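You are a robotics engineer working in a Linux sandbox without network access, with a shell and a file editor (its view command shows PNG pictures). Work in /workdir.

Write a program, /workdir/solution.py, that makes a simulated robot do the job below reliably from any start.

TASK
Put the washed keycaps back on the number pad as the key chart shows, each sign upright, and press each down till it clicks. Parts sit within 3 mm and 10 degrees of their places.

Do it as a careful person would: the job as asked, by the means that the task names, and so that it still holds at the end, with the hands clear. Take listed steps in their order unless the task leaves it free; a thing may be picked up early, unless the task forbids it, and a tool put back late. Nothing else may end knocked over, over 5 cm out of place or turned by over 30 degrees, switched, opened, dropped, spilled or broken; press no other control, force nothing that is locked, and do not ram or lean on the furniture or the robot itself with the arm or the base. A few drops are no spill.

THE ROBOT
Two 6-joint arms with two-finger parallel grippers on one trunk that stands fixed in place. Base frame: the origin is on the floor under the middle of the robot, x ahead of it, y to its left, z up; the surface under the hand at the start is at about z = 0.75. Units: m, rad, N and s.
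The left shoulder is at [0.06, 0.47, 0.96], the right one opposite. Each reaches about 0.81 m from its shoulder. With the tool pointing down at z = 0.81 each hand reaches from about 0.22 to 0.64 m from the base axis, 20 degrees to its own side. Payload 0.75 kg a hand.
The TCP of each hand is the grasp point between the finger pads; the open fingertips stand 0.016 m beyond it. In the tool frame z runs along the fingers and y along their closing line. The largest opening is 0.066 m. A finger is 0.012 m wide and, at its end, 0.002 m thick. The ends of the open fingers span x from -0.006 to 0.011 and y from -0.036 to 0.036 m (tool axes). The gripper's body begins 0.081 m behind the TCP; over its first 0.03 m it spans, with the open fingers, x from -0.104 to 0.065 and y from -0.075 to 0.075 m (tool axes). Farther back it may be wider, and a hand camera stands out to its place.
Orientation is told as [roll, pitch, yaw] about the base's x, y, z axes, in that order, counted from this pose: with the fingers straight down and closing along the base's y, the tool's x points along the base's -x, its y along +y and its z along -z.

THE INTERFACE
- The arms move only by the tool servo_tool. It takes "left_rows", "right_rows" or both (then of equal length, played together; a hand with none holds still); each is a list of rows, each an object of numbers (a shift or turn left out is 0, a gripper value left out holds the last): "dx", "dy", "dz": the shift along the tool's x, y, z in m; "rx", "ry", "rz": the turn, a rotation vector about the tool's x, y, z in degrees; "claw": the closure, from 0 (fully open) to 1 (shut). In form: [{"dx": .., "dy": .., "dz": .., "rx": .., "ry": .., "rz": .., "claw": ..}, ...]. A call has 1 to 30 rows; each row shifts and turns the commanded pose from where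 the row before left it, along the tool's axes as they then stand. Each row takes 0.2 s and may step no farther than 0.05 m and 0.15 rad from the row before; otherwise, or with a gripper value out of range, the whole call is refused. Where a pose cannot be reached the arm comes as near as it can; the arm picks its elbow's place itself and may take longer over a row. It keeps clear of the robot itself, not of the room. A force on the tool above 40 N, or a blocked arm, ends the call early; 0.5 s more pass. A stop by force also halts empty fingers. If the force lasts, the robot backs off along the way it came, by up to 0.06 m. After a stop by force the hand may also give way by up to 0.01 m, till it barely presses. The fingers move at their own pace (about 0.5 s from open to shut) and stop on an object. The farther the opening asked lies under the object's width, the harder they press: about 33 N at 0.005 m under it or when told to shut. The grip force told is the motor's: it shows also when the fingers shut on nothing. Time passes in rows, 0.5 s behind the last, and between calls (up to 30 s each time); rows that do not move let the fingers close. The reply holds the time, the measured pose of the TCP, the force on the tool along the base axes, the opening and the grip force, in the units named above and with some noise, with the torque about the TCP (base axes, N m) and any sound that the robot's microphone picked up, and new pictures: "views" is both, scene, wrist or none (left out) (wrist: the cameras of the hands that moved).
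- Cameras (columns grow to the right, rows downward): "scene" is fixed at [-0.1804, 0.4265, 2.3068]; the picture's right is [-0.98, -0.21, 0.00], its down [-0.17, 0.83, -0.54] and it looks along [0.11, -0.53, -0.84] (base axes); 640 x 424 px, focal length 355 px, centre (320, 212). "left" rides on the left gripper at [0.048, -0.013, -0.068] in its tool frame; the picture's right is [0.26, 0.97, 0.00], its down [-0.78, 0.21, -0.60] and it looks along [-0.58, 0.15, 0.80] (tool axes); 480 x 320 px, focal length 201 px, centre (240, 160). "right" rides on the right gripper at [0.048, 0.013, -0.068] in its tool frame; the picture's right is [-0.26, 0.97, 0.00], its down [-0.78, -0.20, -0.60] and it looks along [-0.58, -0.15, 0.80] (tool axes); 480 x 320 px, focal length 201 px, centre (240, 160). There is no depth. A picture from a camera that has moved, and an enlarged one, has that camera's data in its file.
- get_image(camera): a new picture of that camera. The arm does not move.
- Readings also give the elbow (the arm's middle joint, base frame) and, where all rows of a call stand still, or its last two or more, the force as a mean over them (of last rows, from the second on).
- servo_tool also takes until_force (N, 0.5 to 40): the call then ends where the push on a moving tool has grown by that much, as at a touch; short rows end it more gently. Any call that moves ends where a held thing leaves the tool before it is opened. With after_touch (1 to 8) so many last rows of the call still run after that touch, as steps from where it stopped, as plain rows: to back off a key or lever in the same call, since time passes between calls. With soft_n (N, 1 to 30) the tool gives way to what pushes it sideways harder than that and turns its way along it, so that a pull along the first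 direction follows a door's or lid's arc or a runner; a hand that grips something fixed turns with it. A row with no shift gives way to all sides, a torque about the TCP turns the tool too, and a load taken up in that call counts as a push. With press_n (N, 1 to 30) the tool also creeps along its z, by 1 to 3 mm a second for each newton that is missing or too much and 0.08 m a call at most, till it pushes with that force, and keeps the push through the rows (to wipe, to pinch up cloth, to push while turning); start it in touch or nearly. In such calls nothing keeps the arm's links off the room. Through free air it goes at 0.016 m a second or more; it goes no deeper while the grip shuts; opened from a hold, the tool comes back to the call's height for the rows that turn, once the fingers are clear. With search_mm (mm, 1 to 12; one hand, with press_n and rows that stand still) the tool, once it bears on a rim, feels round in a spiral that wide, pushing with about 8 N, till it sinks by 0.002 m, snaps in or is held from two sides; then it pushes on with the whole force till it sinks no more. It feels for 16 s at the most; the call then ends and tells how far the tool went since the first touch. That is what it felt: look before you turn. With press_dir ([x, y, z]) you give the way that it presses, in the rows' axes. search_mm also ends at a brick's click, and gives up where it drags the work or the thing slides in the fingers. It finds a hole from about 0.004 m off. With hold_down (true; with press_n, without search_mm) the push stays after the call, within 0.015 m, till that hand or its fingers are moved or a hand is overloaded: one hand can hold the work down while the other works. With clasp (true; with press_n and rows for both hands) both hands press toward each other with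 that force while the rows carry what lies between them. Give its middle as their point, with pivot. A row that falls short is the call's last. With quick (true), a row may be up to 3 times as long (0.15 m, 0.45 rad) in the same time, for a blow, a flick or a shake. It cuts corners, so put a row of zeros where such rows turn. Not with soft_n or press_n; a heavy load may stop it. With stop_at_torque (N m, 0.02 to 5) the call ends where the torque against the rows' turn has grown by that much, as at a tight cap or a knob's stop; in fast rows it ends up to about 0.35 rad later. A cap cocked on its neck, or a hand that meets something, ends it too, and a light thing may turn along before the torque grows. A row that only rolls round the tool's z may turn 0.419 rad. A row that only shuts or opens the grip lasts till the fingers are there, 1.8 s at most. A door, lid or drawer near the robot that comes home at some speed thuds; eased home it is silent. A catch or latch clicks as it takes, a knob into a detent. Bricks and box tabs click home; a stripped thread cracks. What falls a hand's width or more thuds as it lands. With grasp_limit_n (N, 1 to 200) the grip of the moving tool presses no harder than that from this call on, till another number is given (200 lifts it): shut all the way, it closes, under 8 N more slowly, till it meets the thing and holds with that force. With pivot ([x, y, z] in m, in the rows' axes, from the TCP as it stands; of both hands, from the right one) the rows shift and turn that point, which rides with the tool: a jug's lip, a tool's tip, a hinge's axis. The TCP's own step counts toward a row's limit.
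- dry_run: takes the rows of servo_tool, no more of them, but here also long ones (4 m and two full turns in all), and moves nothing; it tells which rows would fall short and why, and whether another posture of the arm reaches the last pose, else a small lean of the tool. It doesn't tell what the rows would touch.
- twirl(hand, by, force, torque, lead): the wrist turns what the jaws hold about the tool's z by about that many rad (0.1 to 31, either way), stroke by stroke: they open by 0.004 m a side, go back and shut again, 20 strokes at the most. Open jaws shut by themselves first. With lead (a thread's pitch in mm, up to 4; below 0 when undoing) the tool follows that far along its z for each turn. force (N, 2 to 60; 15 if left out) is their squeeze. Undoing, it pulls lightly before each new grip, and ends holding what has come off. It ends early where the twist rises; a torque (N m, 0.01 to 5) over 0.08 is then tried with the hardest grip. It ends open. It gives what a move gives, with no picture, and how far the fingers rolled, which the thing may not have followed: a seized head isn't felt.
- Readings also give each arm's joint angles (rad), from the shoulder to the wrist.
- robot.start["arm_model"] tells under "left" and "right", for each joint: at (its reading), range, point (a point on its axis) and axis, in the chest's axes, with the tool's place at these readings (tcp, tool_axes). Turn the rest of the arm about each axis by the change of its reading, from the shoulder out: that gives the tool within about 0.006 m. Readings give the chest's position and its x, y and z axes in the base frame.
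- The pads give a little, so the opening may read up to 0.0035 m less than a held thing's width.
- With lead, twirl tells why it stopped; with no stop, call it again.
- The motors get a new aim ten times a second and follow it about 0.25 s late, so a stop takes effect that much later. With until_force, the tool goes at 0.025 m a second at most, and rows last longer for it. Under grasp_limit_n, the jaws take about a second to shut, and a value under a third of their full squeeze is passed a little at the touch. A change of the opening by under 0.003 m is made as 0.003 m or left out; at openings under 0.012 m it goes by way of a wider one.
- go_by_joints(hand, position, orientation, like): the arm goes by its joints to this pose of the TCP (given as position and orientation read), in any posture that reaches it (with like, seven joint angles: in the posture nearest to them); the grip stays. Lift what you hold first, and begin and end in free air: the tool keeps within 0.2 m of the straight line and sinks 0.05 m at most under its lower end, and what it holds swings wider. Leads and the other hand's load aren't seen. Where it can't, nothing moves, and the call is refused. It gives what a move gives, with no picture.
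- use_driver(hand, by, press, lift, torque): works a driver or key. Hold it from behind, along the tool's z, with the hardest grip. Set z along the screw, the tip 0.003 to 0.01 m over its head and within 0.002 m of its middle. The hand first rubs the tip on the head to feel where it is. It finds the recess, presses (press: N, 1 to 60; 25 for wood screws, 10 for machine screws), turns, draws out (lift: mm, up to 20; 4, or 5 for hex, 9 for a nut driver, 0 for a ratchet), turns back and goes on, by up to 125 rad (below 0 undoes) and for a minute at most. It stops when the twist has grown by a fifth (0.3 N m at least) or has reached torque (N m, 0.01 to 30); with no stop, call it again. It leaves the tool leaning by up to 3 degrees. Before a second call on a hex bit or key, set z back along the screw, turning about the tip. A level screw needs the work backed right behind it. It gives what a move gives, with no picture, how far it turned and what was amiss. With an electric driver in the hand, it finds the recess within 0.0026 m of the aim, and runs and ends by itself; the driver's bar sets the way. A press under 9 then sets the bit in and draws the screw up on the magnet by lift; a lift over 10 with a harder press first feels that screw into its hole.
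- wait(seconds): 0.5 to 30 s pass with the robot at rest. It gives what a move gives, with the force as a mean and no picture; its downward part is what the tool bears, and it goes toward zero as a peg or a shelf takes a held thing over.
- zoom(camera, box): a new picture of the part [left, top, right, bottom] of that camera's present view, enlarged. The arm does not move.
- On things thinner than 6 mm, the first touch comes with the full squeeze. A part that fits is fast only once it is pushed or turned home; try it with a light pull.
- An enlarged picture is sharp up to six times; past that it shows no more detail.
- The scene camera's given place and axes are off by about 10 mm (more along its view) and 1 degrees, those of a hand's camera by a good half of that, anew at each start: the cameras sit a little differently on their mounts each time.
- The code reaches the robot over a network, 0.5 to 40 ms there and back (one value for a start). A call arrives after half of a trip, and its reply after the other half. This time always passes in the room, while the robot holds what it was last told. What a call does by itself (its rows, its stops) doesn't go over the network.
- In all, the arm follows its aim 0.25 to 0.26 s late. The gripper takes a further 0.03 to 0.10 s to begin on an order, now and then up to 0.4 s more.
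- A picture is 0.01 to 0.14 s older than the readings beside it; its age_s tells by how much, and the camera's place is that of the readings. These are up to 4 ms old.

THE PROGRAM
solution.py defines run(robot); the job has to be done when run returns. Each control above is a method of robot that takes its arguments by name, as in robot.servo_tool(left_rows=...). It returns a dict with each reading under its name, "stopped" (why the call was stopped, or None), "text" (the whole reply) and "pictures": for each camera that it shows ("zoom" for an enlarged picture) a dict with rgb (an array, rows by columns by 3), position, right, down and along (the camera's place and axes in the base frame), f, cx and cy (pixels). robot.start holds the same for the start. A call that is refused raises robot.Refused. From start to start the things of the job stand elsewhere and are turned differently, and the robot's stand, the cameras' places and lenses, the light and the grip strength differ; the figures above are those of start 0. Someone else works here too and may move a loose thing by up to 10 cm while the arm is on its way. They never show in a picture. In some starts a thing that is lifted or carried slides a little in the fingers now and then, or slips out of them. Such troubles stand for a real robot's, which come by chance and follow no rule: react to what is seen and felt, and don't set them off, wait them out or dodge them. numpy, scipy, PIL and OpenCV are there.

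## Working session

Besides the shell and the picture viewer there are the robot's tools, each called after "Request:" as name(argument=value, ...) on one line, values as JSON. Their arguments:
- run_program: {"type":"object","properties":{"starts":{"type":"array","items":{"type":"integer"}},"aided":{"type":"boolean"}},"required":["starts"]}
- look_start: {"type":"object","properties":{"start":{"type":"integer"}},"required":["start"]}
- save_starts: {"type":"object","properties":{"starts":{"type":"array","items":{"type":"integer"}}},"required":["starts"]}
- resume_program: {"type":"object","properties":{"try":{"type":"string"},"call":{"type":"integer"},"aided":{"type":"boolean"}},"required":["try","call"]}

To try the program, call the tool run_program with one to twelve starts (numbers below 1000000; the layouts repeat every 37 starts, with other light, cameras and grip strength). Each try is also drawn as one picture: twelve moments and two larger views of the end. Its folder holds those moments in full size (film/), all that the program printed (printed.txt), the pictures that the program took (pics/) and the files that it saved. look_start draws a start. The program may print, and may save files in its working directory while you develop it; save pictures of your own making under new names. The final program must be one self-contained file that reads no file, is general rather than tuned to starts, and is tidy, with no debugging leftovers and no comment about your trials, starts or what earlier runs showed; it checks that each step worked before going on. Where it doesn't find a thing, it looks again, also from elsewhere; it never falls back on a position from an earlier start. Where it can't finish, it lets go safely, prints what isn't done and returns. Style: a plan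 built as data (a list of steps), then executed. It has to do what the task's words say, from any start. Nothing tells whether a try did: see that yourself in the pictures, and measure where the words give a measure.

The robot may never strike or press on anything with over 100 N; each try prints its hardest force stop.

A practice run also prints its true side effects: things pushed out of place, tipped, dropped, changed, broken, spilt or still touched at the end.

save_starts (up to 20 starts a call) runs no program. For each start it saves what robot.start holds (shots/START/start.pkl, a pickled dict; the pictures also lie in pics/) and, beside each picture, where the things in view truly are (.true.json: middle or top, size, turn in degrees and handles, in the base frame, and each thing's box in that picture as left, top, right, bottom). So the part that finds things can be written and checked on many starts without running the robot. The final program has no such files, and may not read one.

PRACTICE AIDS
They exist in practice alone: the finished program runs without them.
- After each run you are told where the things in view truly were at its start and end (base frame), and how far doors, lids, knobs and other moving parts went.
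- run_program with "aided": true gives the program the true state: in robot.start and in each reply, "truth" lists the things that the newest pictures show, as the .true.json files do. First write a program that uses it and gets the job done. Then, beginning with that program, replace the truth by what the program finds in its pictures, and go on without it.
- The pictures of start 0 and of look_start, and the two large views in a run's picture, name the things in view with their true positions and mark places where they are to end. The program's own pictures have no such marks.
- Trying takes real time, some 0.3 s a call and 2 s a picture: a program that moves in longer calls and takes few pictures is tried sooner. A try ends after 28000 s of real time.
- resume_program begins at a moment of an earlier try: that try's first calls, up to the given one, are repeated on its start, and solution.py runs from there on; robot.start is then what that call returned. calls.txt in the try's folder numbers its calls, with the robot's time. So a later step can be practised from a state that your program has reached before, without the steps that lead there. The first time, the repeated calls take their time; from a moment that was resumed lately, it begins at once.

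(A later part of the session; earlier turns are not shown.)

```bash
cd /workdir; wc -l src/*.py dev/*.py; ls runs; wc runs/011_start11/trace.txt
```

```text
    42 src/p0_head.py
    48 src/p1_signs.py
   104 src/p2_geom.py
   394 src/p3_vision.py
   192 src/p4_arm.py
   163 src/p5_desk.py
   519 src/p6_job.py
    19 dev/a2.py
    15 dev/a3.py
    16 dev/a4.py
    40 dev/g1.py
    36 dev/g2.py
    69 dev/g3.py
    18 dev/lay.py
    11 dev/lg.py
    14 dev/lib.py
     9 dev/mksigns.py
    11 dev/mont.py
    39 dev/plantest.py
     6 dev/skimg.py
    59 dev/spy.py
    15 dev/t1.py
    12 dev/t2.py
     8 dev/t3.py
    15 dev/tile.py
    29 dev/x1.py
    23 dev/x2.py
    38 dev/x3.py
    52 dev/x4.py
    40 dev/x5.py
    52 dev/xcommon.py
    61 dev/xlib.py
  2169 total
002_start1
004_start0
005_start0
005_start38
006_start0
007_start0
008_start11
009_start11
010_start11
011_start11
  442  2871 16294 runs/011_start11/trace.txt
```

```bash
cd /workdir; cat src/p0_head.py src/p2_geom.py src/p4_arm.py
```

```text
"""Put the washed keycaps back on the number pad as the key chart shows."""
import collections
import functools
import itertools
import math
import re

import cv2
import numpy as np
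from scipy.optimize import least_squares
from scipy.spatial.transform import Rotation

MM = 0.001
DEG = math.pi / 180
UP = np.array([0.0, 0.0, 1.0])

# The arms: shoulders, link lengths and the hand's tool frame when it points straight down.
SHOULDER = {"left": np.array([0.06, 0.47, 0.96]), "right": np.array([0.06, -0.47, 0.96])}
UPPER_ARM, ELBOW_BEND = math.hypot(0.05955, 0.3), math.atan2(0.05955, 0.3)
FOREARM, HAND = 0.3, 0.1998
TOOL_DOWN = np.diag([-1.0, 1.0, -1.0])
FINGERTIP = 16 * MM
FULL_OPENING = 66 * MM
EASY_STRETCH, FULL_STRETCH = 0.56, 0.59  # from the shoulder to the wrist
TRAVEL_Z = 0.838
GRIP_DEPTH = 8 * MM  # of the fingertips below the top of what they grip
PICK_PLAY, PAD_PLAY = 8 * MM, 4 * MM  # between an open finger and a loose cap, or a seated one
HAND_BODY = np.array(list(itertools.product((-0.104, 0.065), (-0.075, 0.075), (-0.081, -0.111))))
STIFFNESS = np.array([265.0, 227.0])  # of the shoulder and the elbow, in N m per rad

# The things. A cap's frame lies in the middle of its top, with y toward the top of its sign.
# The pad's frame lies in the middle of its stems, with y toward the top row.
BOARD_Z = 0.756
CAP_WIDTH, CAP_HEIGHT, ROUNDING, PITCH = 22 * MM, 16 * MM, 1.6 * MM, 33 * MM
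PAD_Z = BOARD_Z + 20.8 * MM
STEM_TOP, SEATED_TOP = 4.2 * MM, 13 * MM
PAD_MIDDLE, PAD_HALF = np.array([0, 8 * MM, 0]), np.array([75 * MM, 98 * MM])
CELLS = [(column, row) for row in range(4) for column in range(3)] + [(3, 0), (3, 1.5), (3, 3.5), (0.5, 4), (2, 4)]
STEMS = np.array([[(column - 1.5) * PITCH, (2 - row) * PITCH, 0.0] for column, row in CELLS])
LONG_CAPS = {"0": (1, 0), "+": (0, 1), "ENT": (0, 1)}

CHART_PITCH, CHART_SIGN_SCALE = 50 * MM, 1.36

# ---------------------------------------------------------------- geometry

def frame(position=(0, 0, 0), rotation=None):
    pose = np.eye(4)
    pose[:3, 3] = position
    if rotation is not None:
        pose[:3, :3] = rotation
    return pose


def turn(vector):
    return Rotation.from_rotvec(np.array(vector, float)).as_matrix()


def turn_of(rotation):
    return Rotation.from_matrix(rotation).as_rotvec()


def about_y(angle):
    c, s = math.cos(angle), math.sin(angle)
    return np.array([[c, 0, s], [0, 1, 0], [-s, 0, c]])


def about_z(angle):
    c, s = math.cos(angle), math.sin(angle)
    return np.array([[c, -s, 0], [s, c, 0], [0, 0, 1]])


def nudge(step):
    return frame(step[:3], turn(step[3:]))


def step_of(pose):
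    return np.concatenate([pose[:3, 3], turn_of(pose[:3, :3])])


def inverse(pose):
    return frame(-pose[:3, :3].T @ pose[:3, 3], pose[:3, :3].T)


def carry(pose, points):
    return np.asarray(points) @ pose[:3, :3].T + pose[:3, 3]


def level(x, y, z, yaw):
    return frame((x, y, z), about_z(yaw))


def yaw_of(pose):
    return math.atan2(pose[1, 0] - pose[0, 1], pose[0, 0] + pose[1, 1])


def flat(pose):
    return level(*pose[:3, 3], yaw_of(pose))


def wrap(angle):
    return (angle + math.pi) % (2 * math.pi) - math.pi


def raised(pose, height):
    return frame(UP * height) @ pose


def length(vector):
    return float(np.linalg.norm(vector))


def tool_pose(side, joints):
    """The TCP's pose at these joint angles (waist and rolls counted as on the right arm)."""
    waist = about_z(joints[0])
    forearm = waist @ about_y(joints[1] + joints[2])
    tool = forearm @ about_z(joints[3]) @ about_y(joints[4]) @ about_z(joints[5])
    elbow = SHOULDER[side] + (waist @ about_y(joints[1] + ELBOW_BEND))[:, 2] * UPPER_ARM
    return frame(elbow + forearm[:, 2] * FOREARM + tool[:, 2] * HAND, tool)


def stretch(side, pose):
    """The distance from the shoulder to the wrist with the TCP at this pose."""
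    return length(pose[:3, 3] - HAND * pose[:3, 2] - SHOULDER[side])


def joints_for(side, pose):
    """The elbow-up joint angles for a pose of the TCP; the arm points at a pose that is out of reach."""
    wrist = pose[:3, 3] - HAND * pose[:3, 2] - SHOULDER[side]
    span = min(max(length(wrist), 0.05), UPPER_ARM + FOREARM - 1e-6)
    waist = math.atan2(wrist[1], wrist[0])
    slope = math.atan2(length(wrist[:2]), wrist[2])
    upper = slope - math.acos((UPPER_ARM ** 2 + span ** 2 - FOREARM ** 2) / (2 * UPPER_ARM * span))
    lower = slope + math.acos((FOREARM ** 2 + span ** 2 - UPPER_ARM ** 2) / (2 * FOREARM * span))
    hand = (about_z(waist) @ about_y(lower)).T @ pose[:3, :3]
    return np.array([waist, upper - ELBOW_BEND, lower - upper + ELBOW_BEND, math.atan2(hand[1, 2], hand[0, 2]),
                     math.acos(np.clip(hand[2, 2], -1, 1)), math.atan2(hand[2, 1], -hand[2, 0])])


def half_size(sign):
    return (CAP_WIDTH + PITCH * np.array(LONG_CAPS.get(sign, (0, 0)))) / 2


def box_corners(half, low, high):
    return np.array([[a * half[0], b * half[1], z] for z in (low, high)
                     for a, b in ((-1, -1), (1, -1), (1, 1), (-1, 1))])


# ---------------------------------------------------------------- an arm

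class Setback(Exception):
    """A step did not work out."""


class Arm:
    """One arm with its hand camera. Poses are where the hand truly is, as far as the camera has shown it."""

    def __init__(self, robot, side):
        self.robot, self.side = robot, side
        self.inward = 1 if side == "right" else -1  # the sense of y toward the other arm
        self.bias = np.zeros(6)  # the true joint angles less the read ones
        # Friction leaves each joint this far off its aim, after it has turned up and after it has turned down.
        self.lag = np.array([[-3, -11, -9, -4, -4, -5], [3, 30, 8, 4, 8, 5]]) / 1000
        self.heard = []
        self.holds, self.held, self.taken_from = None, None, None  # a cap's sign, its pose in the hand and before
        self.take(robot.start)
        self.aim, self.adrift = self.read_pose, False
        self.drawn_mount = inverse(self.read_pose) @ self.camera_pose(robot.start["pictures"][side])
        self.mount, self.shifts = self.drawn_mount, []

    @staticmethod
    def camera_pose(data):
        axes = np.array([data["right"], data["down"], data["along"]]).T
        return frame(data["position"], Rotation.from_matrix(axes).as_matrix())

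    def take(self, reply):
        self.reply = reply
        rotation = Rotation.from_euler("xyz", reply[f"{self.side}_orientation"]).as_matrix() @ TOOL_DOWN
        self.read_pose = frame(reply[f"{self.side}_position"], rotation)
        self.read_joints = joints_for(self.side, self.read_pose)
        self.opening = reply[f"{self.side}_gripper_width"]
        self.load = reply[f"{self.side}_ft_force"][2]
        self.heard += re.findall(r"snap|click|pop", str(reply.get("heard", "")))

    @property
    def pose(self):
        return tool_pose(self.side, self.read_joints + self.bias)

    def picture_from(self, data):
        joints = joints_for(self.side, self.camera_pose(data) @ inverse(self.drawn_mount))
        tool = tool_pose(self.side, joints + self.bias)
        picture = Picture(data, tool @ self.mount)
        picture.tool, picture.joints = tool, joints
        return picture

    def look(self, point=None, zoom=1):
        """A new picture: the whole view, or the part around a point, enlarged."""
        if point is None:
            return self.picture_from(self.robot.get_image(camera=self.side)["pictures"][self.side])
        whole = Picture(self.robot.start["pictures"][self.side], self.pose @ self.mount)
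        half = np.round(whole.size / zoom / 2)
        middle = np.clip(np.round(whole.project(point)), half, whole.size - half)
        box = [int(edge) for edge in (*(middle - half), *(middle + half))]
        return self.picture_from(self.robot.zoom(camera=self.side, box=box)["pictures"]["zoom"])

    def view_of(self, point, distance, swing=0.0, least_slope=15 * DEG):
        """A pose within easy reach from which the camera sees the point just ahead of the fingertips."""
        away, eye = point - SHOULDER[self.side], self.mount[:3, 3]
        sight = np.array([16 * MM, 0, FINGERTIP]) - eye
        for slope in np.arange(least_slope, 76 * DEG, 5 * DEG):
            rotation = (about_z(math.atan2(away[1], away[0]) + swing * self.inward) @ TOOL_DOWN
                        @ about_y(math.atan2(-sight[0], sight[2]) - slope))
            pose = frame(point - rotation @ (eye + sight * distance / length(sight)), rotation)
            if stretch(self.side, pose) < EASY_STRETCH - 0.02:
                break
        return pose

    def servo(self, rows):
        self.take(self.robot.servo_tool(**{f"{self.side}_rows": rows}))
        if self.reply["stopped"] or "short by" in self.reply["text"]:
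            self.aim, self.adrift = self.read_pose, True
            raise Setback(f"the {self.side} arm did not get through ({self.reply['stopped'] or 'out of reach'})")

    def play(self, aims, opening=None):
        """Lead the motors' aim through these joint angles."""
        rows, poses, pose = [], [], self.aim
        for joints in aims:
            goal = tool_pose(self.side, joints)
            shift, spin = goal[:3, 3] - pose[:3, 3], turn_of(pose[:3, :3].T @ goal[:3, :3])
            count = max(1, math.ceil(length(shift) / 0.048), math.ceil(length(spin) / 0.145))
            for _ in range(count):
                step = np.concatenate([pose[:3, :3].T @ shift, spin]) / count
                values = (*step[:3], *np.degrees(step[3:]))
                rows.append(dict(zip(("dx", "dy", "dz", "rx", "ry", "rz"), map(float, values))))
                pose = pose @ nudge(step)
                poses.append(pose)
        if opening is not None:
            rows[0]["claw"] = float(1 - opening / FULL_OPENING)
        for first in range(0, len(rows), 30):
            self.aim = poses[first:first + 30][-1]
            self.servo(rows[first:first + 30])

    def move(self, goal, stride=0.03, opening=None, touching=False):
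        """Move straight to a pose, aiming each joint beyond its place by what friction will hold it back."""
        start, first = self.pose, self.read_joints
        last = joints_for(self.side, goal) - self.bias
        count = max(1, math.ceil(length(goal[:3, 3] - start[:3, 3]) / stride),
                    math.ceil(np.abs(last - first).max() / 0.12))
        slack = first - joints_for(self.side, self.aim)
        way, anchor, aims = np.zeros(6), first, []
        for share in np.arange(1, count + 1) / count:
            joints = first + share * (last - first)
            straight = frame(start[:3, 3] + share * (goal[:3, 3] - start[:3, 3]),
                             tool_pose(self.side, joints + self.bias)[:3, :3])
            if stretch(self.side, straight) < 0.6:
                joints = joints + wrap(joints_for(self.side, straight) - self.bias - joints)
            turning = np.abs(joints - anchor) > 0.0012
            way = np.where(turning, np.sign(joints - anchor), way)
            anchor = np.where(turning, joints, anchor)
            slack = np.where(way > 0, self.lag[0], np.where(way < 0, self.lag[1], slack))
            aims += [joints - slack] if aims else [first - slack, joints - slack]
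        self.play(aims + aims[-1:], opening)
        found = np.clip(self.read_joints - aims[-1], -0.06, 0.06)
        for row, sense in enumerate((1, -1)):
            turned = (way == sense) & (sense * (self.read_joints - first) > 0.004) & (not touching)
            self.lag[row] += 0.5 * turned * (found - self.lag[row])

    def rise(self):
        if self.pose[2, 3] < TRAVEL_Z - 10 * MM:
            self.move(raised(self.pose, TRAVEL_Z - self.pose[2, 3]), stride=0.015)

    def travel(self, goal, opening=None):
        """Go to a pose by a way that passes over everything on the board."""
        self.rise()
        if goal[2, 3] < TRAVEL_Z - 10 * MM:
            self.move(raised(goal, TRAVEL_Z - goal[2, 3]), opening=opening)
        self.move(goal, opening=opening)

    def park(self):
        place = frame((0.3, -0.37 * self.inward, 0.94), TOOL_DOWN)
        if length(self.pose[:3, 3] - place[:3, 3]) > 0.04:
            self.travel(place)

    def push(self, force):
        """Add to the push straight down, by the torque of the shoulder and the elbow alone."""
        joints = joints_for(self.side, self.aim)
        reach = length((self.read_pose[:3, 3] - SHOULDER[self.side])[:2])
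        levers = np.array([reach, reach - UPPER_ARM * math.sin(self.read_joints[1] + ELBOW_BEND)])
        step = np.array([0, *(force * levers / STIFFNESS), 0, 0, 0])
        self.play([joints + step / 2, joints + step])

    def relax(self):
        """Stay in place without pushing or pulling."""
        self.play([self.read_joints - self.lag.mean(axis=0)])

    def grip(self, opening):
        self.servo([{"claw": float(1 - opening / FULL_OPENING)}])

    def regain_aim(self):
        """In free air, give the motors a known aim again after a move that was cut short."""
        if self.adrift:
            goal = raised(self.read_pose, 10 * MM)
            self.take(self.robot.go_by_joints(hand=self.side, position=goal[:3, 3].tolist(),
                                              orientation=self.reply[f"{self.side}_orientation"]))
            self.aim, self.adrift = goal, False

    def learn_mount(self, picture):
        """Set the camera's place on the hand from where its pictures show the open fingertips."""
        picture.pose = self.drawn_mount
        shift = fingertip_shift(picture, self.opening)
        if shift is not None:
            self.shifts.append(shift)
            self.mount = frame(-np.median(self.shifts, axis=0)) @ self.drawn_mount
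        picture.pose = picture.tool @ self.mount


def learn_bias(sights):
    """Set the joints' bias so that all sights (arm, picture, pad) show one pad, level on the board.

    Gives the pad's pose, or None if the sights don't agree.
    """
    arms = list(dict.fromkeys(arm for arm, _, _ in sights))
    x, y, _ = sights[0][2][:3, 3]
    slack = np.array([2 * MM, 2 * MM, MM, 0.3 * DEG, 0.3 * DEG, 0.5 * DEG])

    def errors(values):
        biases = dict(zip(arms, values[3:].reshape(-1, 6)))
        pad = level(values[0], values[1], PAD_Z, values[2])
        gaps = [inverse(pad) @ tool_pose(arm.side, picture.joints + biases[arm]) @ arm.mount
                @ inverse(picture.pose) @ seen for arm, picture, seen in sights]
        return np.concatenate([values[3:] / (2 * DEG)] + [step_of(gap) / slack for gap in gaps])

    first = np.concatenate([(x, y, yaw_of(sights[0][2]))] + [arm.bias for arm in arms])
    values = least_squares(errors, first, loss="soft_l1", f_scale=2, x_scale=0.01).x
    if np.abs(errors(values)).max() > 6:
        return None
    for arm, bias in zip(arms, values[3:].reshape(-1, 6)):
        arm.bias = bias
    return level(values[0], values[1], PAD_Z, values[2])
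```

```bash
cd /workdir; cat src/p5_desk.py src/p6_job.py
```

```text
# ---------------------------------------------------------------- what lies where, and how to get at it

def grip_on(quarter, tilt=0.0):
    """The tool's pose in the frame of a thing's top: turned by quarters, and leaning about its closing line."""
    rotation = about_z(quarter * math.pi / 2) @ TOOL_DOWN @ about_y(-tilt)
    return frame((0, 0, 4 * MM - GRIP_DEPTH), rotation) @ frame((0, 0, 4 * MM - FINGERTIP))


GRIPS = [((tilt / 22) ** 2, grip_on(quarter, tilt * DEG)) for tilt in (0, 10, 18, 25, 31, 37, 43) for quarter in range(4)]


def width_in(sign, grip):
    return float(2 * half_size(sign) @ np.abs(grip[:2, 1]))


def opening_for(sign, grip, play):
    return min(width_in(sign, grip) + 2 * play, FULL_OPENING)


def outside(points, pose, half):
    """How far points lie outside a rectangle as seen from above; below zero inside it."""
    beyond = np.abs(carry(inverse(pose), points)[..., :2]) - half
    return np.linalg.norm(np.maximum(beyond, 0), axis=-1) + np.minimum(beyond.max(axis=-1), 0)


def room_at(points, rectangles):
    return np.min([outside(points, *rectangle) for rectangle in rectangles], axis=0)


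def outline_of(half):
    return np.array([[a * half[0], b * half[1], 0] for a in (-1, 0, 1) for b in (-1, 0, 1)])


def body_of(pad):
    return flat(pad) @ frame(PAD_MIDDLE), PAD_HALF


def swept_by(start, goal):
    """The rectangles that the pad covers on its way."""
    spin = wrap(yaw_of(goal) - yaw_of(start))
    return [body_of(level(*(start[:3, 3] + share * (goal[:3, 3] - start[:3, 3])), yaw_of(start) + share * spin))
            for share in np.linspace(0, 1, 9)]


def stretch_cost(reach):
    return np.where(reach > FULL_STRETCH, np.inf, (np.maximum(reach - 0.53, 0) / 0.03) ** 2)


def upright_stretch(side, points):
    """The arm's stretch when it grips at these points from straight above."""
    return np.linalg.norm(points + UP * (HAND + FINGERTIP - GRIP_DEPTH) - SHOULDER[side], axis=-1)


class Desk:
    """What is known of the things, and the choices that follow from it."""

    def __init__(self):
        self.pad = self.home = None  # the pad's pose now and at first
        self.chart, self.chart_face = None, None  # the sign of each cell, and the chart's pose
        self.board = None  # its pose and half size
        self.caps = {}  # the pose of each loose cap
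        self.seated = {}  # the sign on each filled cell
        self.clicked = set()

    def others(self, sign):
        return [(pose, half_size(other)) for other, pose in self.caps.items() if other != sign] + [body_of(self.pad)]

    def top_of(self, pad, cell):
        """The pose of the top of a cell's cap, or else of its stem."""
        return seat_of(pad, cell) if cell in self.seated else pad @ frame(STEMS[cell] + UP * STEM_TOP)

    def strain(self, side, pose):
        """How hard a pose is for an arm: zero if easy, infinite if out of reach or too near the chart."""
        roll = abs(joints_for(side, pose)[5])
        if roll > 2.85 or carry(inverse(self.chart_face) @ pose, HAND_BODY)[:, 2].min() < 15 * MM:
            return math.inf
        return float(stretch_cost(stretch(side, pose))) + 0.05 * roll

    def grip_cost(self, side, sign, cap, grip):
        half = opening_for(sign, grip, PICK_PLAY) / 2
        fingers = [(x * MM, hand * (half + y * MM), FINGERTIP - z * MM)
                   for x in (-6, 2, 10) for hand in (-1, 1) for y in (0, 4) for z in (0, 10)]
        room = room_at(carry(cap @ grip, fingers), self.others(sign)).min()
        cramped = math.inf if room < MM else (max(10 * MM - room, 0) / (3 * MM)) ** 2
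        return self.strain(side, cap @ grip) + cramped + 3 * (width_in(sign, grip) > 30 * MM)

    def seating_grip(self, side, sign, cap, pad):
        """The upright grip with which an arm can bring a cap from there to its stem, or None."""
        seat = flat(seat_of(pad, self.chart.index(sign)))
        costs = [(self.grip_cost(side, sign, cap, grip) + self.strain(side, seat @ grip), grip)
                 for _, grip in GRIPS[:4] if width_in(sign, grip) < 30 * MM]
        cost, grip = min(costs, key=lambda pair: pair[0])
        return grip if cost < 10 and stretch(side, cap @ grip) < EASY_STRETCH + 15 * MM else None

    def free_spots(self):
        """Places all over the board, at the height of a cap's top."""
        pose, half = self.board
        x, y = np.meshgrid(*[np.arange(-size, size, 12 * MM) for size in half])
        return carry(pose, np.column_stack([x.ravel(), y.ravel(), np.full(x.size, CAP_HEIGHT)]))

    def way_to_shift(self, sign, worker, goal):
        """The arm, grip and new pose that get a cap off the pad's way to its goal and into the worker's reach.

        Where there is no room for that, any pose off that way will do. Gives None if there is none.
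        """
        cap, spots = self.caps[sign], self.free_spots()
        ways = sorted(((lean + self.grip_cost(side, sign, cap, grip), side, grip)
                       for side in SHOULDER for lean, grip in GRIPS), key=lambda way: way[0])
        blocks = self.others(sign) + swept_by(self.pad, goal)
        onward = np.minimum(stretch_cost(upright_stretch(worker, spots) + 18 * MM), 30)
        onward += 2 * np.linalg.norm(spots - cap[:3, 3], axis=1)
        choices = []
        for yaw in np.arange(0, 360, 30) * DEG:
            outlines = spots[:, None] + carry(level(0, 0, 0, yaw), outline_of(half_size(sign)))
            room, rim = room_at(outlines, blocks).min(axis=1), -outside(outlines, *self.board).max(axis=1)
            cramped = np.where((room < 22 * MM) | (rim < 3 * MM), np.inf, (np.maximum(36 * MM - room, 0) / (7 * MM)) ** 2
                               + (np.maximum(15 * MM - rim, 0) / (8 * MM)) ** 2)
            for cost, side, grip in ways[:14]:
                wrists = spots + carry(level(0, 0, 0, yaw) @ grip, (0, 0, -HAND))
                costs = cost + onward + cramped + stretch_cost(np.linalg.norm(wrists - SHOULDER[side], axis=1))
                best = int(np.argmin(costs))
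                spot = level(*spots[best], yaw)
                costs = costs[best] + 0.1 * self.strain(side, spot @ grip) + 0.1 * abs(wrap(yaw - yaw_of(cap)))
                choices.append((costs, side, grip, spot))
        cost, *way = min(choices, key=lambda choice: choice[0])
        return way if cost < math.inf else None

    def in_the_way(self, goal):
        """The loose caps that the pad would touch on its way, or leave too little room to grip."""
        swept = swept_by(self.pad, goal)
        outlines = {sign: carry(pose, outline_of(half_size(sign))) for sign, pose in self.caps.items()}
        return [sign for sign, outline in outlines.items() if room_at(outline, swept).min() < 18 * MM]

    def handle(self, side, goal):
        """The cost, the cell and the grip by which an arm best slides the pad to a pose."""
        choices = []
        for cell in range(len(CELLS)):
            tops = [flat(self.top_of(pad, cell)) for pad in (self.pad, goal)]
            for lean, grip in GRIPS[:20]:
                if max(stretch(side, top @ grip) for top in tops) < FULL_STRETCH:
                    wide = cell in self.seated and width_in(self.seated[cell], grip) > 30 * MM
                    cost = 2 * lean + 2 * wide + length(STEMS[cell] - PAD_MIDDLE) / (40 * MM)
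                    choices.append((cost + sum(self.strain(side, top @ grip) for top in tops), cell, grip))
        return min(choices, key=lambda choice: choice[0], default=(math.inf, None, None))

    def workplace(self, side):
        """The cost and the pose of the best place for the pad where one arm reaches all its stems."""
        spots, choices = self.free_spots(), []
        helper = next(other for other in SHOULDER if other != side)
        shared = spots[(upright_stretch(side, spots) < 0.55) & (upright_stretch(helper, spots) < 0.62)
                       & (outside(spots, *self.board) < -20 * MM)]
        for x, y in itertools.product(np.arange(-18, 3) * 0.01, np.arange(-30, 31) * 0.01):
            goal = frame((x, y, 0)) @ flat(self.pad)
            reach = upright_stretch(side, carry(goal, STEMS + UP * SEATED_TOP)).max()
            overhang = outside(carry(body_of(goal)[0], outline_of(PAD_HALF)), *self.board).max()
            if 0.52 < reach < EASY_STRETCH + 10 * MM and overhang < 5 * MM:
                no_handover = not np.any(outside(shared, *body_of(goal)) > 50 * MM)
                choices.append((2 * stretch_cost(reach) + 15 * math.hypot(x, y) + len(self.in_the_way(goal))
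                                + (max(overhang + 10 * MM, 0) / (10 * MM)) ** 2 + 20 * no_handover, goal))
        cost, goal = min(choices, key=lambda choice: choice[0], default=(math.inf, self.pad))
        return cost + self.handle(side, goal)[0], goal


# ---------------------------------------------------------------- the steps

CAP_TOP_Z = BOARD_Z + CAP_HEIGHT
# Where to look for the pad, and for the chart and the caps as seen from the pad (x ahead, y outward).
PAD_SEARCH = [(0.47, 0), (0.38, 0), (0.56, 0), (0.47, -0.15), (0.47, 0.15), (0.35, -0.25), (0.35, 0.25)]
CHART_SEARCH = [(0.26, 0.04), (0.26, -0.04), (0.26, 0.16), (0.26, -0.16), (0.18, 0), (0.34, 0)]
CAP_SEARCH = [(-0.13, 0.25), (0.05, 0.25), (-0.04, 0.13), (-0.04, 0.38), (-0.17, 0.04), (0.08, 0.02), (-0.22, 0.4),
              (0.13, 0.38), (-0.24, 0.2), (-0.04, 0.5)]
MOST_SETBACKS = 5


class Job:
    """The steps of the job. Each checks its result and raises a Setback if that is not as it should be."""

    def __init__(self, robot):
        self.arms = {side: Arm(robot, side) for side in ("right", "left")}
        self.desk = Desk()
        self.worker, self.workplace = None, None  # the side that seats the caps, and where the pad lies for that
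        self.blue = np.zeros((0, 2), np.float32)
        self.setbacks = collections.Counter()
        self.checked = False

    def use(self, side):
        for arm in self.arms.values():
            if arm.side != side:
                arm.park()
        return self.arms[side]

    def nearer_side(self, point):
        return min(SHOULDER, key=lambda side: length(point - SHOULDER[side]))

    def view(self, side, point, distance, swing=0.0, least_slope=15 * DEG):
        arm = self.use(side)
        arm.travel(arm.view_of(point, distance, swing, least_slope), FULL_OPENING)
        return arm.look()

    # ------------------------------------------------------------ finding things

    def sight_bare_pad(self, side, places):
        """The first sight (arm, picture, pose) of the whole pad when looking at these places."""
        arm = self.arms[side]
        for point in places:
            for swing in (0, -0.4):
                picture = self.view(side, point, 0.33, swing)
                arm.learn_mount(picture)
                pad, marks = find_bare_pad(picture), stem_marks(picture)
                if pad is not None:
                    return arm, picture, pad
                if len(marks) < 4:
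                    break
                point = np.median(picture.at_height(marks, PAD_Z), axis=0)
        raise Setback("the number pad is not in sight")

    def get_bearings(self):
        """Find the pad, and learn from it how the arms and cameras truly stand."""
        places, sights = [np.array([x, y, PAD_Z]) for x, y in PAD_SEARCH], []
        for side, arm in self.arms.items():
            sights.append(self.sight_bare_pad(side, places))
            places.insert(0, np.array([*sights[-1][2][:2, 3], PAD_Z]))
            for distance, swing, slope in ((0.26, 0, 15), (0.26, -0.6, 15), (0.25, 0.4, 35)):
                picture = self.view(side, places[0], distance, swing, slope * DEG)
                arm.learn_mount(picture)
                pad = find_bare_pad(picture)
                if pad is not None:
                    sights.append((arm, picture, pad))
            if not arm.shifts:
                raise Setback(f"the {side} camera does not show its fingertips")
        self.desk.pad = self.desk.home = learn_bias(sights)
        if self.desk.pad is None:
            raise Setback("the views of the number pad disagree")

    def study_chart(self):
        desk = self.desk
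        for (ahead, outward), side in itertools.product(CHART_SEARCH, self.arms):
            arm = self.arms[side]
            point = desk.home[:3, 3] + (ahead, -outward * arm.inward, 0.09)
            for swing in (-0.3, -0.5):
                picture = self.view(side, point, 0.45, swing, 60 * DEG)
                cells = chart_cells(picture)
                if len(cells) < 4:
                    break
                ray = picture.rays(np.vstack(cells)[:, 0].mean(axis=0))
                point = picture.pose[:3, 3] + ray / length(ray) * length(point - picture.pose[:3, 3])
                chart = read_chart(picture) or read_chart(arm.look(point, 1.7))
                if chart:
                    desk.chart, desk.chart_face = chart
                    return
        raise Setback("the key chart cannot be read")

    def before_chart(self, points):
        return carry(inverse(self.desk.chart_face), points)[..., 2] > 0

    def note_board(self, picture):
        points = board_points(picture)
        points = np.vstack([self.blue, points[self.before_chart(points), :2]]).astype(np.float32)
        if len(points) > 2:
            self.blue = cv2.convexHull(points)[:, 0]
            (x, y), size, angle = cv2.minAreaRect(self.blue)
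            self.desk.board = level(x, y, BOARD_Z, angle * DEG), np.array(size) / 2

    def scan(self, point, swing=0.0):
        """Look at a part of the desk and read the caps there that are not where they were last seen."""
        desk, side = self.desk, self.nearer_side(point)
        picture = self.view(side, point, 0.28, swing)
        if self.workplace is None:
            self.note_board(picture)
        if desk.board is None:
            return
        board = carry(desk.board[0], box_corners(desk.board[1], 0, 0))[:4, :2]
        close_ups = []
        for mark in cap_marks(picture, np.array([*point[:2], CAP_TOP_Z - 5 * MM]), board):
            pixel = picture.project(mark)
            known = [(pose, sign) for sign, pose in desk.caps.items()]
            known += [(seat_of(desk.pad, cell), sign) for cell, sign in desk.seated.items()]
            if (not self.before_chart(mark) or picture.pixel_size(mark) > 2.2 * MM
                    or any(outside(picture.at_height(pixel, pose[2, 3] - 5 * MM), pose, half_size(sign)) < 6 * MM
                           for pose, sign in known)):
                continue
            on_pad = outside(mark, *body_of(desk.pad)) < 0
            mark = picture.at_height(pixel, CAP_TOP_Z + 25 * MM * on_pad)
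            around = mark + box_corners((30 * MM, 30 * MM), 0, 0)
            close_up = next((earlier for earlier in close_ups if earlier.shows(around).all()), None)
            if close_up is None:
                close_up = self.arms[side].look(mark, float(np.clip(picture.pixel_size(mark) / (0.4 * MM), 2, 6)))
< truncated lines 290-355 >
        for lean in (0, 15, -15, 30, -30):
            swing = frame((0, 0, FINGERTIP - 4 * MM), about_y(lean * DEG)) @ frame((0, 0, 4 * MM - FINGERTIP))
            cap = fit_cap(picture, sign, picture.tool @ swing @ arm.held, 10 * MM, 6 * DEG)
            if cap is not None:
                arm.held = inverse(picture.tool) @ cap
                return
        raise Setback(f"cap {sign} cannot be made out in the hand")

    # ------------------------------------------------------------ moving caps

    def descend(self, arm, goal):
        """Lower the open fingers around something, and make up for a stop too high or too low."""
        arm.move(goal, stride=6 * MM)
        if abs(arm.pose[2, 3] - goal[2, 3]) > 2.5 * MM:
            arm.move(goal, stride=6 * MM, touching=True)
        if arm.pose[2, 3] - goal[2, 3] > 5 * MM:
            raise Setback("the fingers have met something on their way down")

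    def pick(self, arm, sign, grip):
        desk, opening = self.desk, opening_for(sign, grip, PICK_PLAY)
        planned = desk.caps.pop(sign)
        arm.travel(raised(planned @ grip, 50 * MM), opening)
        picture = arm.look(planned[:3, 3], 2.5)
        reading = read_sign(picture, planned[:3, 3], 25 * MM)
        if reading and reading[0] not in desk.seated.values():
            desk.caps[reading[0]] = flat(fit_outline(picture, *reading)[0])
        cap = desk.caps.get(sign)
        if cap is None or desk.strain(arm.side, cap @ grip) == math.inf:
            self.scan(planned[:3, 3])
            raise Setback(f"cap {sign} is not where it was")
        arm.move(raised(cap @ grip, 17 * MM), stride=0.012)
        cap = fit_cap(arm.look(cap[:3, 3], 2.5), sign, cap, 8 * MM)
        del desk.caps[sign]
        if cap is None:
            raise Setback(f"cap {sign} is not where it was")
        self.descend(arm, flat(cap) @ grip)
        arm.grip(0)
        if abs(arm.opening - width_in(sign, grip)) > 4 * MM:
            raise Setback(f"the fingers have missed cap {sign}")
        arm.holds, arm.held, arm.taken_from = sign, inverse(grip), flat(cap)
        arm.rise()

    def put(self, arm, spot):
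        """Set the held cap down at a pose, let go and rise."""
        sign, goal = arm.holds, spot @ inverse(arm.held)
        arm.move(raised(goal, 12 * MM), stride=0.012)
        arm.move(raised(goal, -2 * MM), stride=5 * MM, touching=True)
        if arm.pose[2, 3] - goal[2, 3] > 9 * MM and not np.allclose(spot, arm.taken_from):
            raise Setback(f"the place for cap {sign} is not free")
        arm.relax()
        arm.grip(opening_for(sign, inverse(arm.held), 6 * MM))
        arm.holds = None
        arm.rise()
        cap = fit_cap(arm.look(spot[:3, 3], 2.5), sign, spot, 15 * MM)
        if cap is None:
            raise Setback(f"cap {sign} is not where it was set down")
        self.desk.caps[sign] = flat(cap)

    def carry_to(self, arm, spot):
        goal = spot @ inverse(arm.held)
        arm.travel(raised(goal, TRAVEL_Z - goal[2, 3]))

    def shift(self, sign):
        """Move a cap off the pad's way and toward the arm that seats it."""
        way = self.desk.way_to_shift(sign, self.worker, self.workplace)
        if way is None:
            raise Setback(f"cap {sign} cannot be reached")
        side, grip, spot = way
        arm = self.use(side)
        self.pick(arm, sign, grip)
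        self.carry_to(arm, spot)
        self.see_held(arm)
        self.put(arm, spot)

    def fetch(self, sign):
        """Bring a cap to where the worker can take it straight to its stem."""
        desk = self.desk
        if sign not in desk.caps:
            self.survey()
        for _ in range(4):
            if sign not in desk.caps:
                raise Setback(f"cap {sign} is not in sight")
            if desk.seating_grip(self.worker, sign, desk.caps[sign], desk.pad) is not None:
                return
            self.shift(sign)
        raise Setback(f"cap {sign} cannot be brought within reach")

    # ------------------------------------------------------------ seating caps

    def thread(self, arm, cell):
        """Lower the held cap onto its stem; tells whether the stem has entered it."""
        def over(height):
            return seat_of(self.desk.pad, cell) @ frame(UP * height) @ inverse(arm.held)

        def offset(slack):
            picture = self.see_pad(arm, slack)
            return (inverse(seat_of(self.desk.pad, cell)) @ picture.tool @ arm.held)[:3, 3]

        arm.travel(over(40 * MM))
        self.see_held(arm)
        if arm.held[2, 2] > -math.cos(12 * DEG) or length(arm.held[:3, 3] - UP * (FINGERTIP - GRIP_DEPTH)) > 7 * MM:
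            raise Setback(f"cap {arm.holds} sits askew in the hand")
        offset(10 * MM)
        arm.move(over(20 * MM), stride=8 * MM)
        self.see_held(arm)
        offset(3 * MM)
        for _ in range(3):
            arm.move(over(10 * MM), stride=6 * MM)
            if length(offset(2 * MM)[:2]) < 2.2 * MM:
                break
        arm.move(over(-0.5 * MM), stride=3 * MM, touching=True)
        left = offset(2 * MM)
        return length(left[:2]) < 3.2 * MM and left[2] < 6 * MM

    def push_home(self, arm):
        """Push harder by steps till a click is heard, and ease off again."""
        for force in (7, 6, 6, 6):
            if self.has_clicked(arm) or arm.load > 28:
                break
            arm.push(force)
        arm.relax()

    def has_clicked(self, arm):
        return bool(arm.heard) and arm.heard[-1] != "pop"

    def seat(self, sign):
        desk, arm = self.desk, self.use(self.worker)
        cell = desk.chart.index(sign)
        self.pick(arm, sign, desk.seating_grip(self.worker, sign, desk.caps[sign], desk.pad))
        arm.heard.clear()
        if not any(self.thread(arm, cell) for _ in range(3)):
            raise Setback(f"cap {sign} does not go onto its stem")
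        self.push_home(arm)
        arm.grip(CAP_WIDTH + 2 * PAD_PLAY)
        arm.holds = None
        desk.seated[cell] = sign
        arm.rise()
        if self.has_clicked(arm):
            desk.clicked.add(cell)
        else:
            self.press(cell)

    def sits_right(self, arm, cell):
        """Whether the cell's own sign stands upright in its place and no higher than it should."""
        desk = self.desk
        seat = seat_of(desk.pad, cell)
        cap = fit_cap(arm.look(seat[:3, 3], 3), desk.seated[cell], seat, 6 * MM)
        if cap is None:
            return False
        error = step_of(inverse(seat) @ cap)
        return length(error[:2]) < 3 * MM and error[2] < 4 * MM and length(error[3:]) < 8 * DEG

    def press(self, cell):
        """Press a cap down with the shut fingers, unless it is known to have clicked."""
        desk = self.desk
        if cell in desk.clicked:
            return
        seat = flat(seat_of(desk.pad, cell))
        _, side, grip = min(((lean + desk.strain(side, seat @ grip), side, grip)
                             for side in SHOULDER for lean, grip in GRIPS), key=lambda choice: choice[0])
        arm = self.use(side)

        def over(height):
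            return seat_of(desk.pad, cell) @ frame(UP * (height + GRIP_DEPTH)) @ grip

        arm.travel(over(32 * MM), CAP_WIDTH + 2 * PAD_PLAY)
        self.see_pad(arm, 10 * MM)
        if fit_cap(arm.look(seat[:3, 3], 3), desk.seated[cell], seat_of(desk.pad, cell), 6 * MM) is None:
            raise Setback(f"cap {desk.seated.pop(cell)} is not on its stem")
        arm.move(over(12 * MM), stride=8 * MM, opening=0)
        arm.heard.clear()
        arm.move(over(-MM), stride=3 * MM, touching=True)
        self.push_home(arm)
        arm.move(over(32 * MM), stride=0.012)
        arm.grip(CAP_WIDTH + 2 * PAD_PLAY)
        self.see_pad(arm, 10 * MM)
        if not (self.has_clicked(arm) or self.sits_right(arm, cell)):
            raise Setback(f"cap {desk.seated[cell]} does not go down")
        desk.clicked.add(cell)

    # ------------------------------------------------------------ moving the pad

    def choose_workplace(self):
        places = {side: self.desk.workplace(side) for side in ([self.worker] if self.desk.seated else SHOULDER)}
        self.worker = min(places, key=lambda side: places[side][0])
        self.workplace = places[self.worker][1]

    def clear_way(self):
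        """Move the caps that lie between the pad and its workplace."""
        desk = self.desk
        for _ in range(3):
            while desk.in_the_way(self.workplace):
                self.shift(desk.in_the_way(self.workplace)[0])
            self.scan(np.array([*self.workplace[:2, 3], CAP_TOP_Z]))
            if not desk.in_the_way(self.workplace):
                return
        raise Setback("the pad's way is not clear")

    def slide(self, goal):
        """Slide the pad over the board, holding it by a stem or by a seated cap."""
        desk, arm = self.desk, self.use(self.worker)
        _, cell, grip = desk.handle(self.worker, goal)
        if cell is None:
            raise Setback("the number pad cannot be reached")
        width = width_in(desk.seated[cell], grip) if cell in desk.seated else CAP_WIDTH
        opening = min(width + 2 * PAD_PLAY, FULL_OPENING)
        arm.travel(raised(flat(desk.top_of(desk.pad, cell)) @ grip, 42 * MM), opening)
        self.see_pad(arm, 12 * MM)
        arm.move(raised(flat(desk.top_of(desk.pad, cell)) @ grip, 13 * MM), stride=0.01)
        self.see_pad(arm, 3 * MM)
        self.descend(arm, flat(desk.top_of(desk.pad, cell)) @ grip)
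        arm.heard.clear()
        arm.grip(0)
        for _ in range(3):
            if arm.opening < 3 * MM:
                raise Setback("the fingers have lost the pad")
            picture = self.see_pad(arm, 8 * MM)
            if is_near(desk.pad, goal, 7 * MM, 5 * DEG):
                break
            way = level(*goal[:2, 3], desk.pad[2, 3], yaw_of(goal)) @ inverse(flat(desk.pad))
            arm.move(way @ picture.tool, stride=8 * MM, touching=True)
            desk.pad = arm.pose @ inverse(picture.tool) @ desk.pad
        arm.relax()
        arm.grip(opening)
        arm.rise()
        if "pop" in arm.heard:
            desk.clicked.discard(cell)
        self.see_pad(arm, 12 * MM)
        if not is_near(desk.pad, goal, 20 * MM, 10 * DEG):
            raise Setback("the number pad has not come along")

    # ------------------------------------------------------------ the whole

    def check(self):
        """Look at the finished pad; a cap that does not sit right is pressed or seated again."""
        desk = self.desk
        doubtful = set(desk.seated)
        for swing in (0, -0.6, 0.5):
            if doubtful:
                picture = self.view(self.nearer_side(desk.pad[:3, 3]), desk.pad[:3, 3], 0.24, swing)
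                fit = fit_pad(picture, flat(desk.pad), desk.seated)
                if not fit:
                    raise Setback("the number pad is not where it was")
                doubtful -= set(fit[1])
        desk.clicked -= doubtful
        if doubtful:
            raise Setback(f"these caps do not look right: {' '.join(desk.seated[cell] for cell in doubtful)}")
        self.checked = True

    def plan(self):
        """The steps that are left, each as its subject, its action and the action's arguments."""
        desk = self.desk
        if desk.board is None:
            return ([("pad", self.get_bearings)] * (desk.home is None)
                    + [("chart", self.study_chart)] * (desk.chart is None)
                    + [("board", self.survey), ("board", self.choose_workplace)])
        loose = [sign for sign in desk.chart if sign not in desk.seated.values() and self.setbacks[sign] < MOST_SETBACKS]
        loose.sort(key=lambda sign: (sign not in desk.caps, self.setbacks[sign] > 1,
                                     length(desk.caps.get(sign, desk.pad)[:3, 3] - SHOULDER[self.worker])))
        steps = []
        if loose and not is_near(desk.pad, self.workplace, 20 * MM, 10 * DEG):
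            steps += [("way", self.clear_way), ("pad", self.slide, self.workplace)]
        for sign in loose:
            steps += [(sign, self.fetch, sign), (sign, self.seat, sign)]
        if (loose or not is_near(desk.pad, desk.home, 20 * MM, 10 * DEG)) and self.setbacks["home"] < MOST_SETBACKS:
            steps += [("home", self.slide, desk.home)]
        if not self.checked:
            steps += [(sign, self.press, cell) for cell, sign in enumerate(desk.chart)
                      if sign in loose or (cell in desk.seated and self.setbacks[sign] < MOST_SETBACKS)]
            steps += [("check", self.check)]
        return steps

    def let_go(self):
        """Set down what the hands hold where it came from, and lift them clear."""
        for arm in self.arms.values():
            if arm.holds and arm.opening > CAP_HEIGHT - 4 * MM:
                arm.rise()
                arm.regain_aim()
                self.carry_to(arm, arm.taken_from)
                self.put(arm, arm.taken_from)
            elif arm.pose[2, 3] < TRAVEL_Z - 10 * MM:
                arm.relax()
                arm.grip(min(max(arm.opening, CAP_WIDTH) + 2 * PAD_PLAY * (arm.opening < CAP_WIDTH + MM), FULL_OPENING))
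                arm.rise()
            arm.holds = None
            arm.regain_aim()

    def undone(self):
        desk = self.desk
        if desk.chart is None:
            return ["no cap is on the pad, as the pad or the key chart was not made out"]
        faults = [f"cap {sign} is not pressed home" if cell in desk.seated else f"cap {sign} is not on its stem"
                  for cell, sign in enumerate(desk.chart) if cell not in desk.clicked]
        return faults + ["the pad is not back in its place"] * (not is_near(desk.pad, desk.home, 40 * MM, 25 * DEG))


def is_near(pose, goal, distance, angle):
    return length((pose - goal)[:2, 3]) < distance and abs(wrap(yaw_of(pose) - yaw_of(goal))) < angle


def execute(job, steps, robot):
    """Carry out steps; gives the subject of the one that failed, or None."""
    for subject, action, *arguments in steps:
        try:
            action(*arguments)
        except (Setback, robot.Refused) as setback:
            print(f"Setback: {setback}.")
            return subject
    return None


def run(robot):
    job = Job(robot)
    while job.setbacks.total() < 30 and (steps := job.plan()):
        subject = execute(job, steps, robot)
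        if subject is None:
            continue
        job.setbacks[subject] += 1
        execute(job, [("hands", job.let_go)], robot)
        if subject not in SIGNS and subject != "home" and job.setbacks[subject] >= MOST_SETBACKS:
            break
        if job.desk.home is not None:
            execute(job, [("pad", job.find_pad)], robot)
    for step in [("hands", job.let_go)] + [("hands", arm.park) for arm in job.arms.values()]:
        execute(job, [step], robot)
    faults = job.undone()
    print("Not done: " + "; ".join(faults) + "." if faults else "All caps are on their stems and pressed home.")
```

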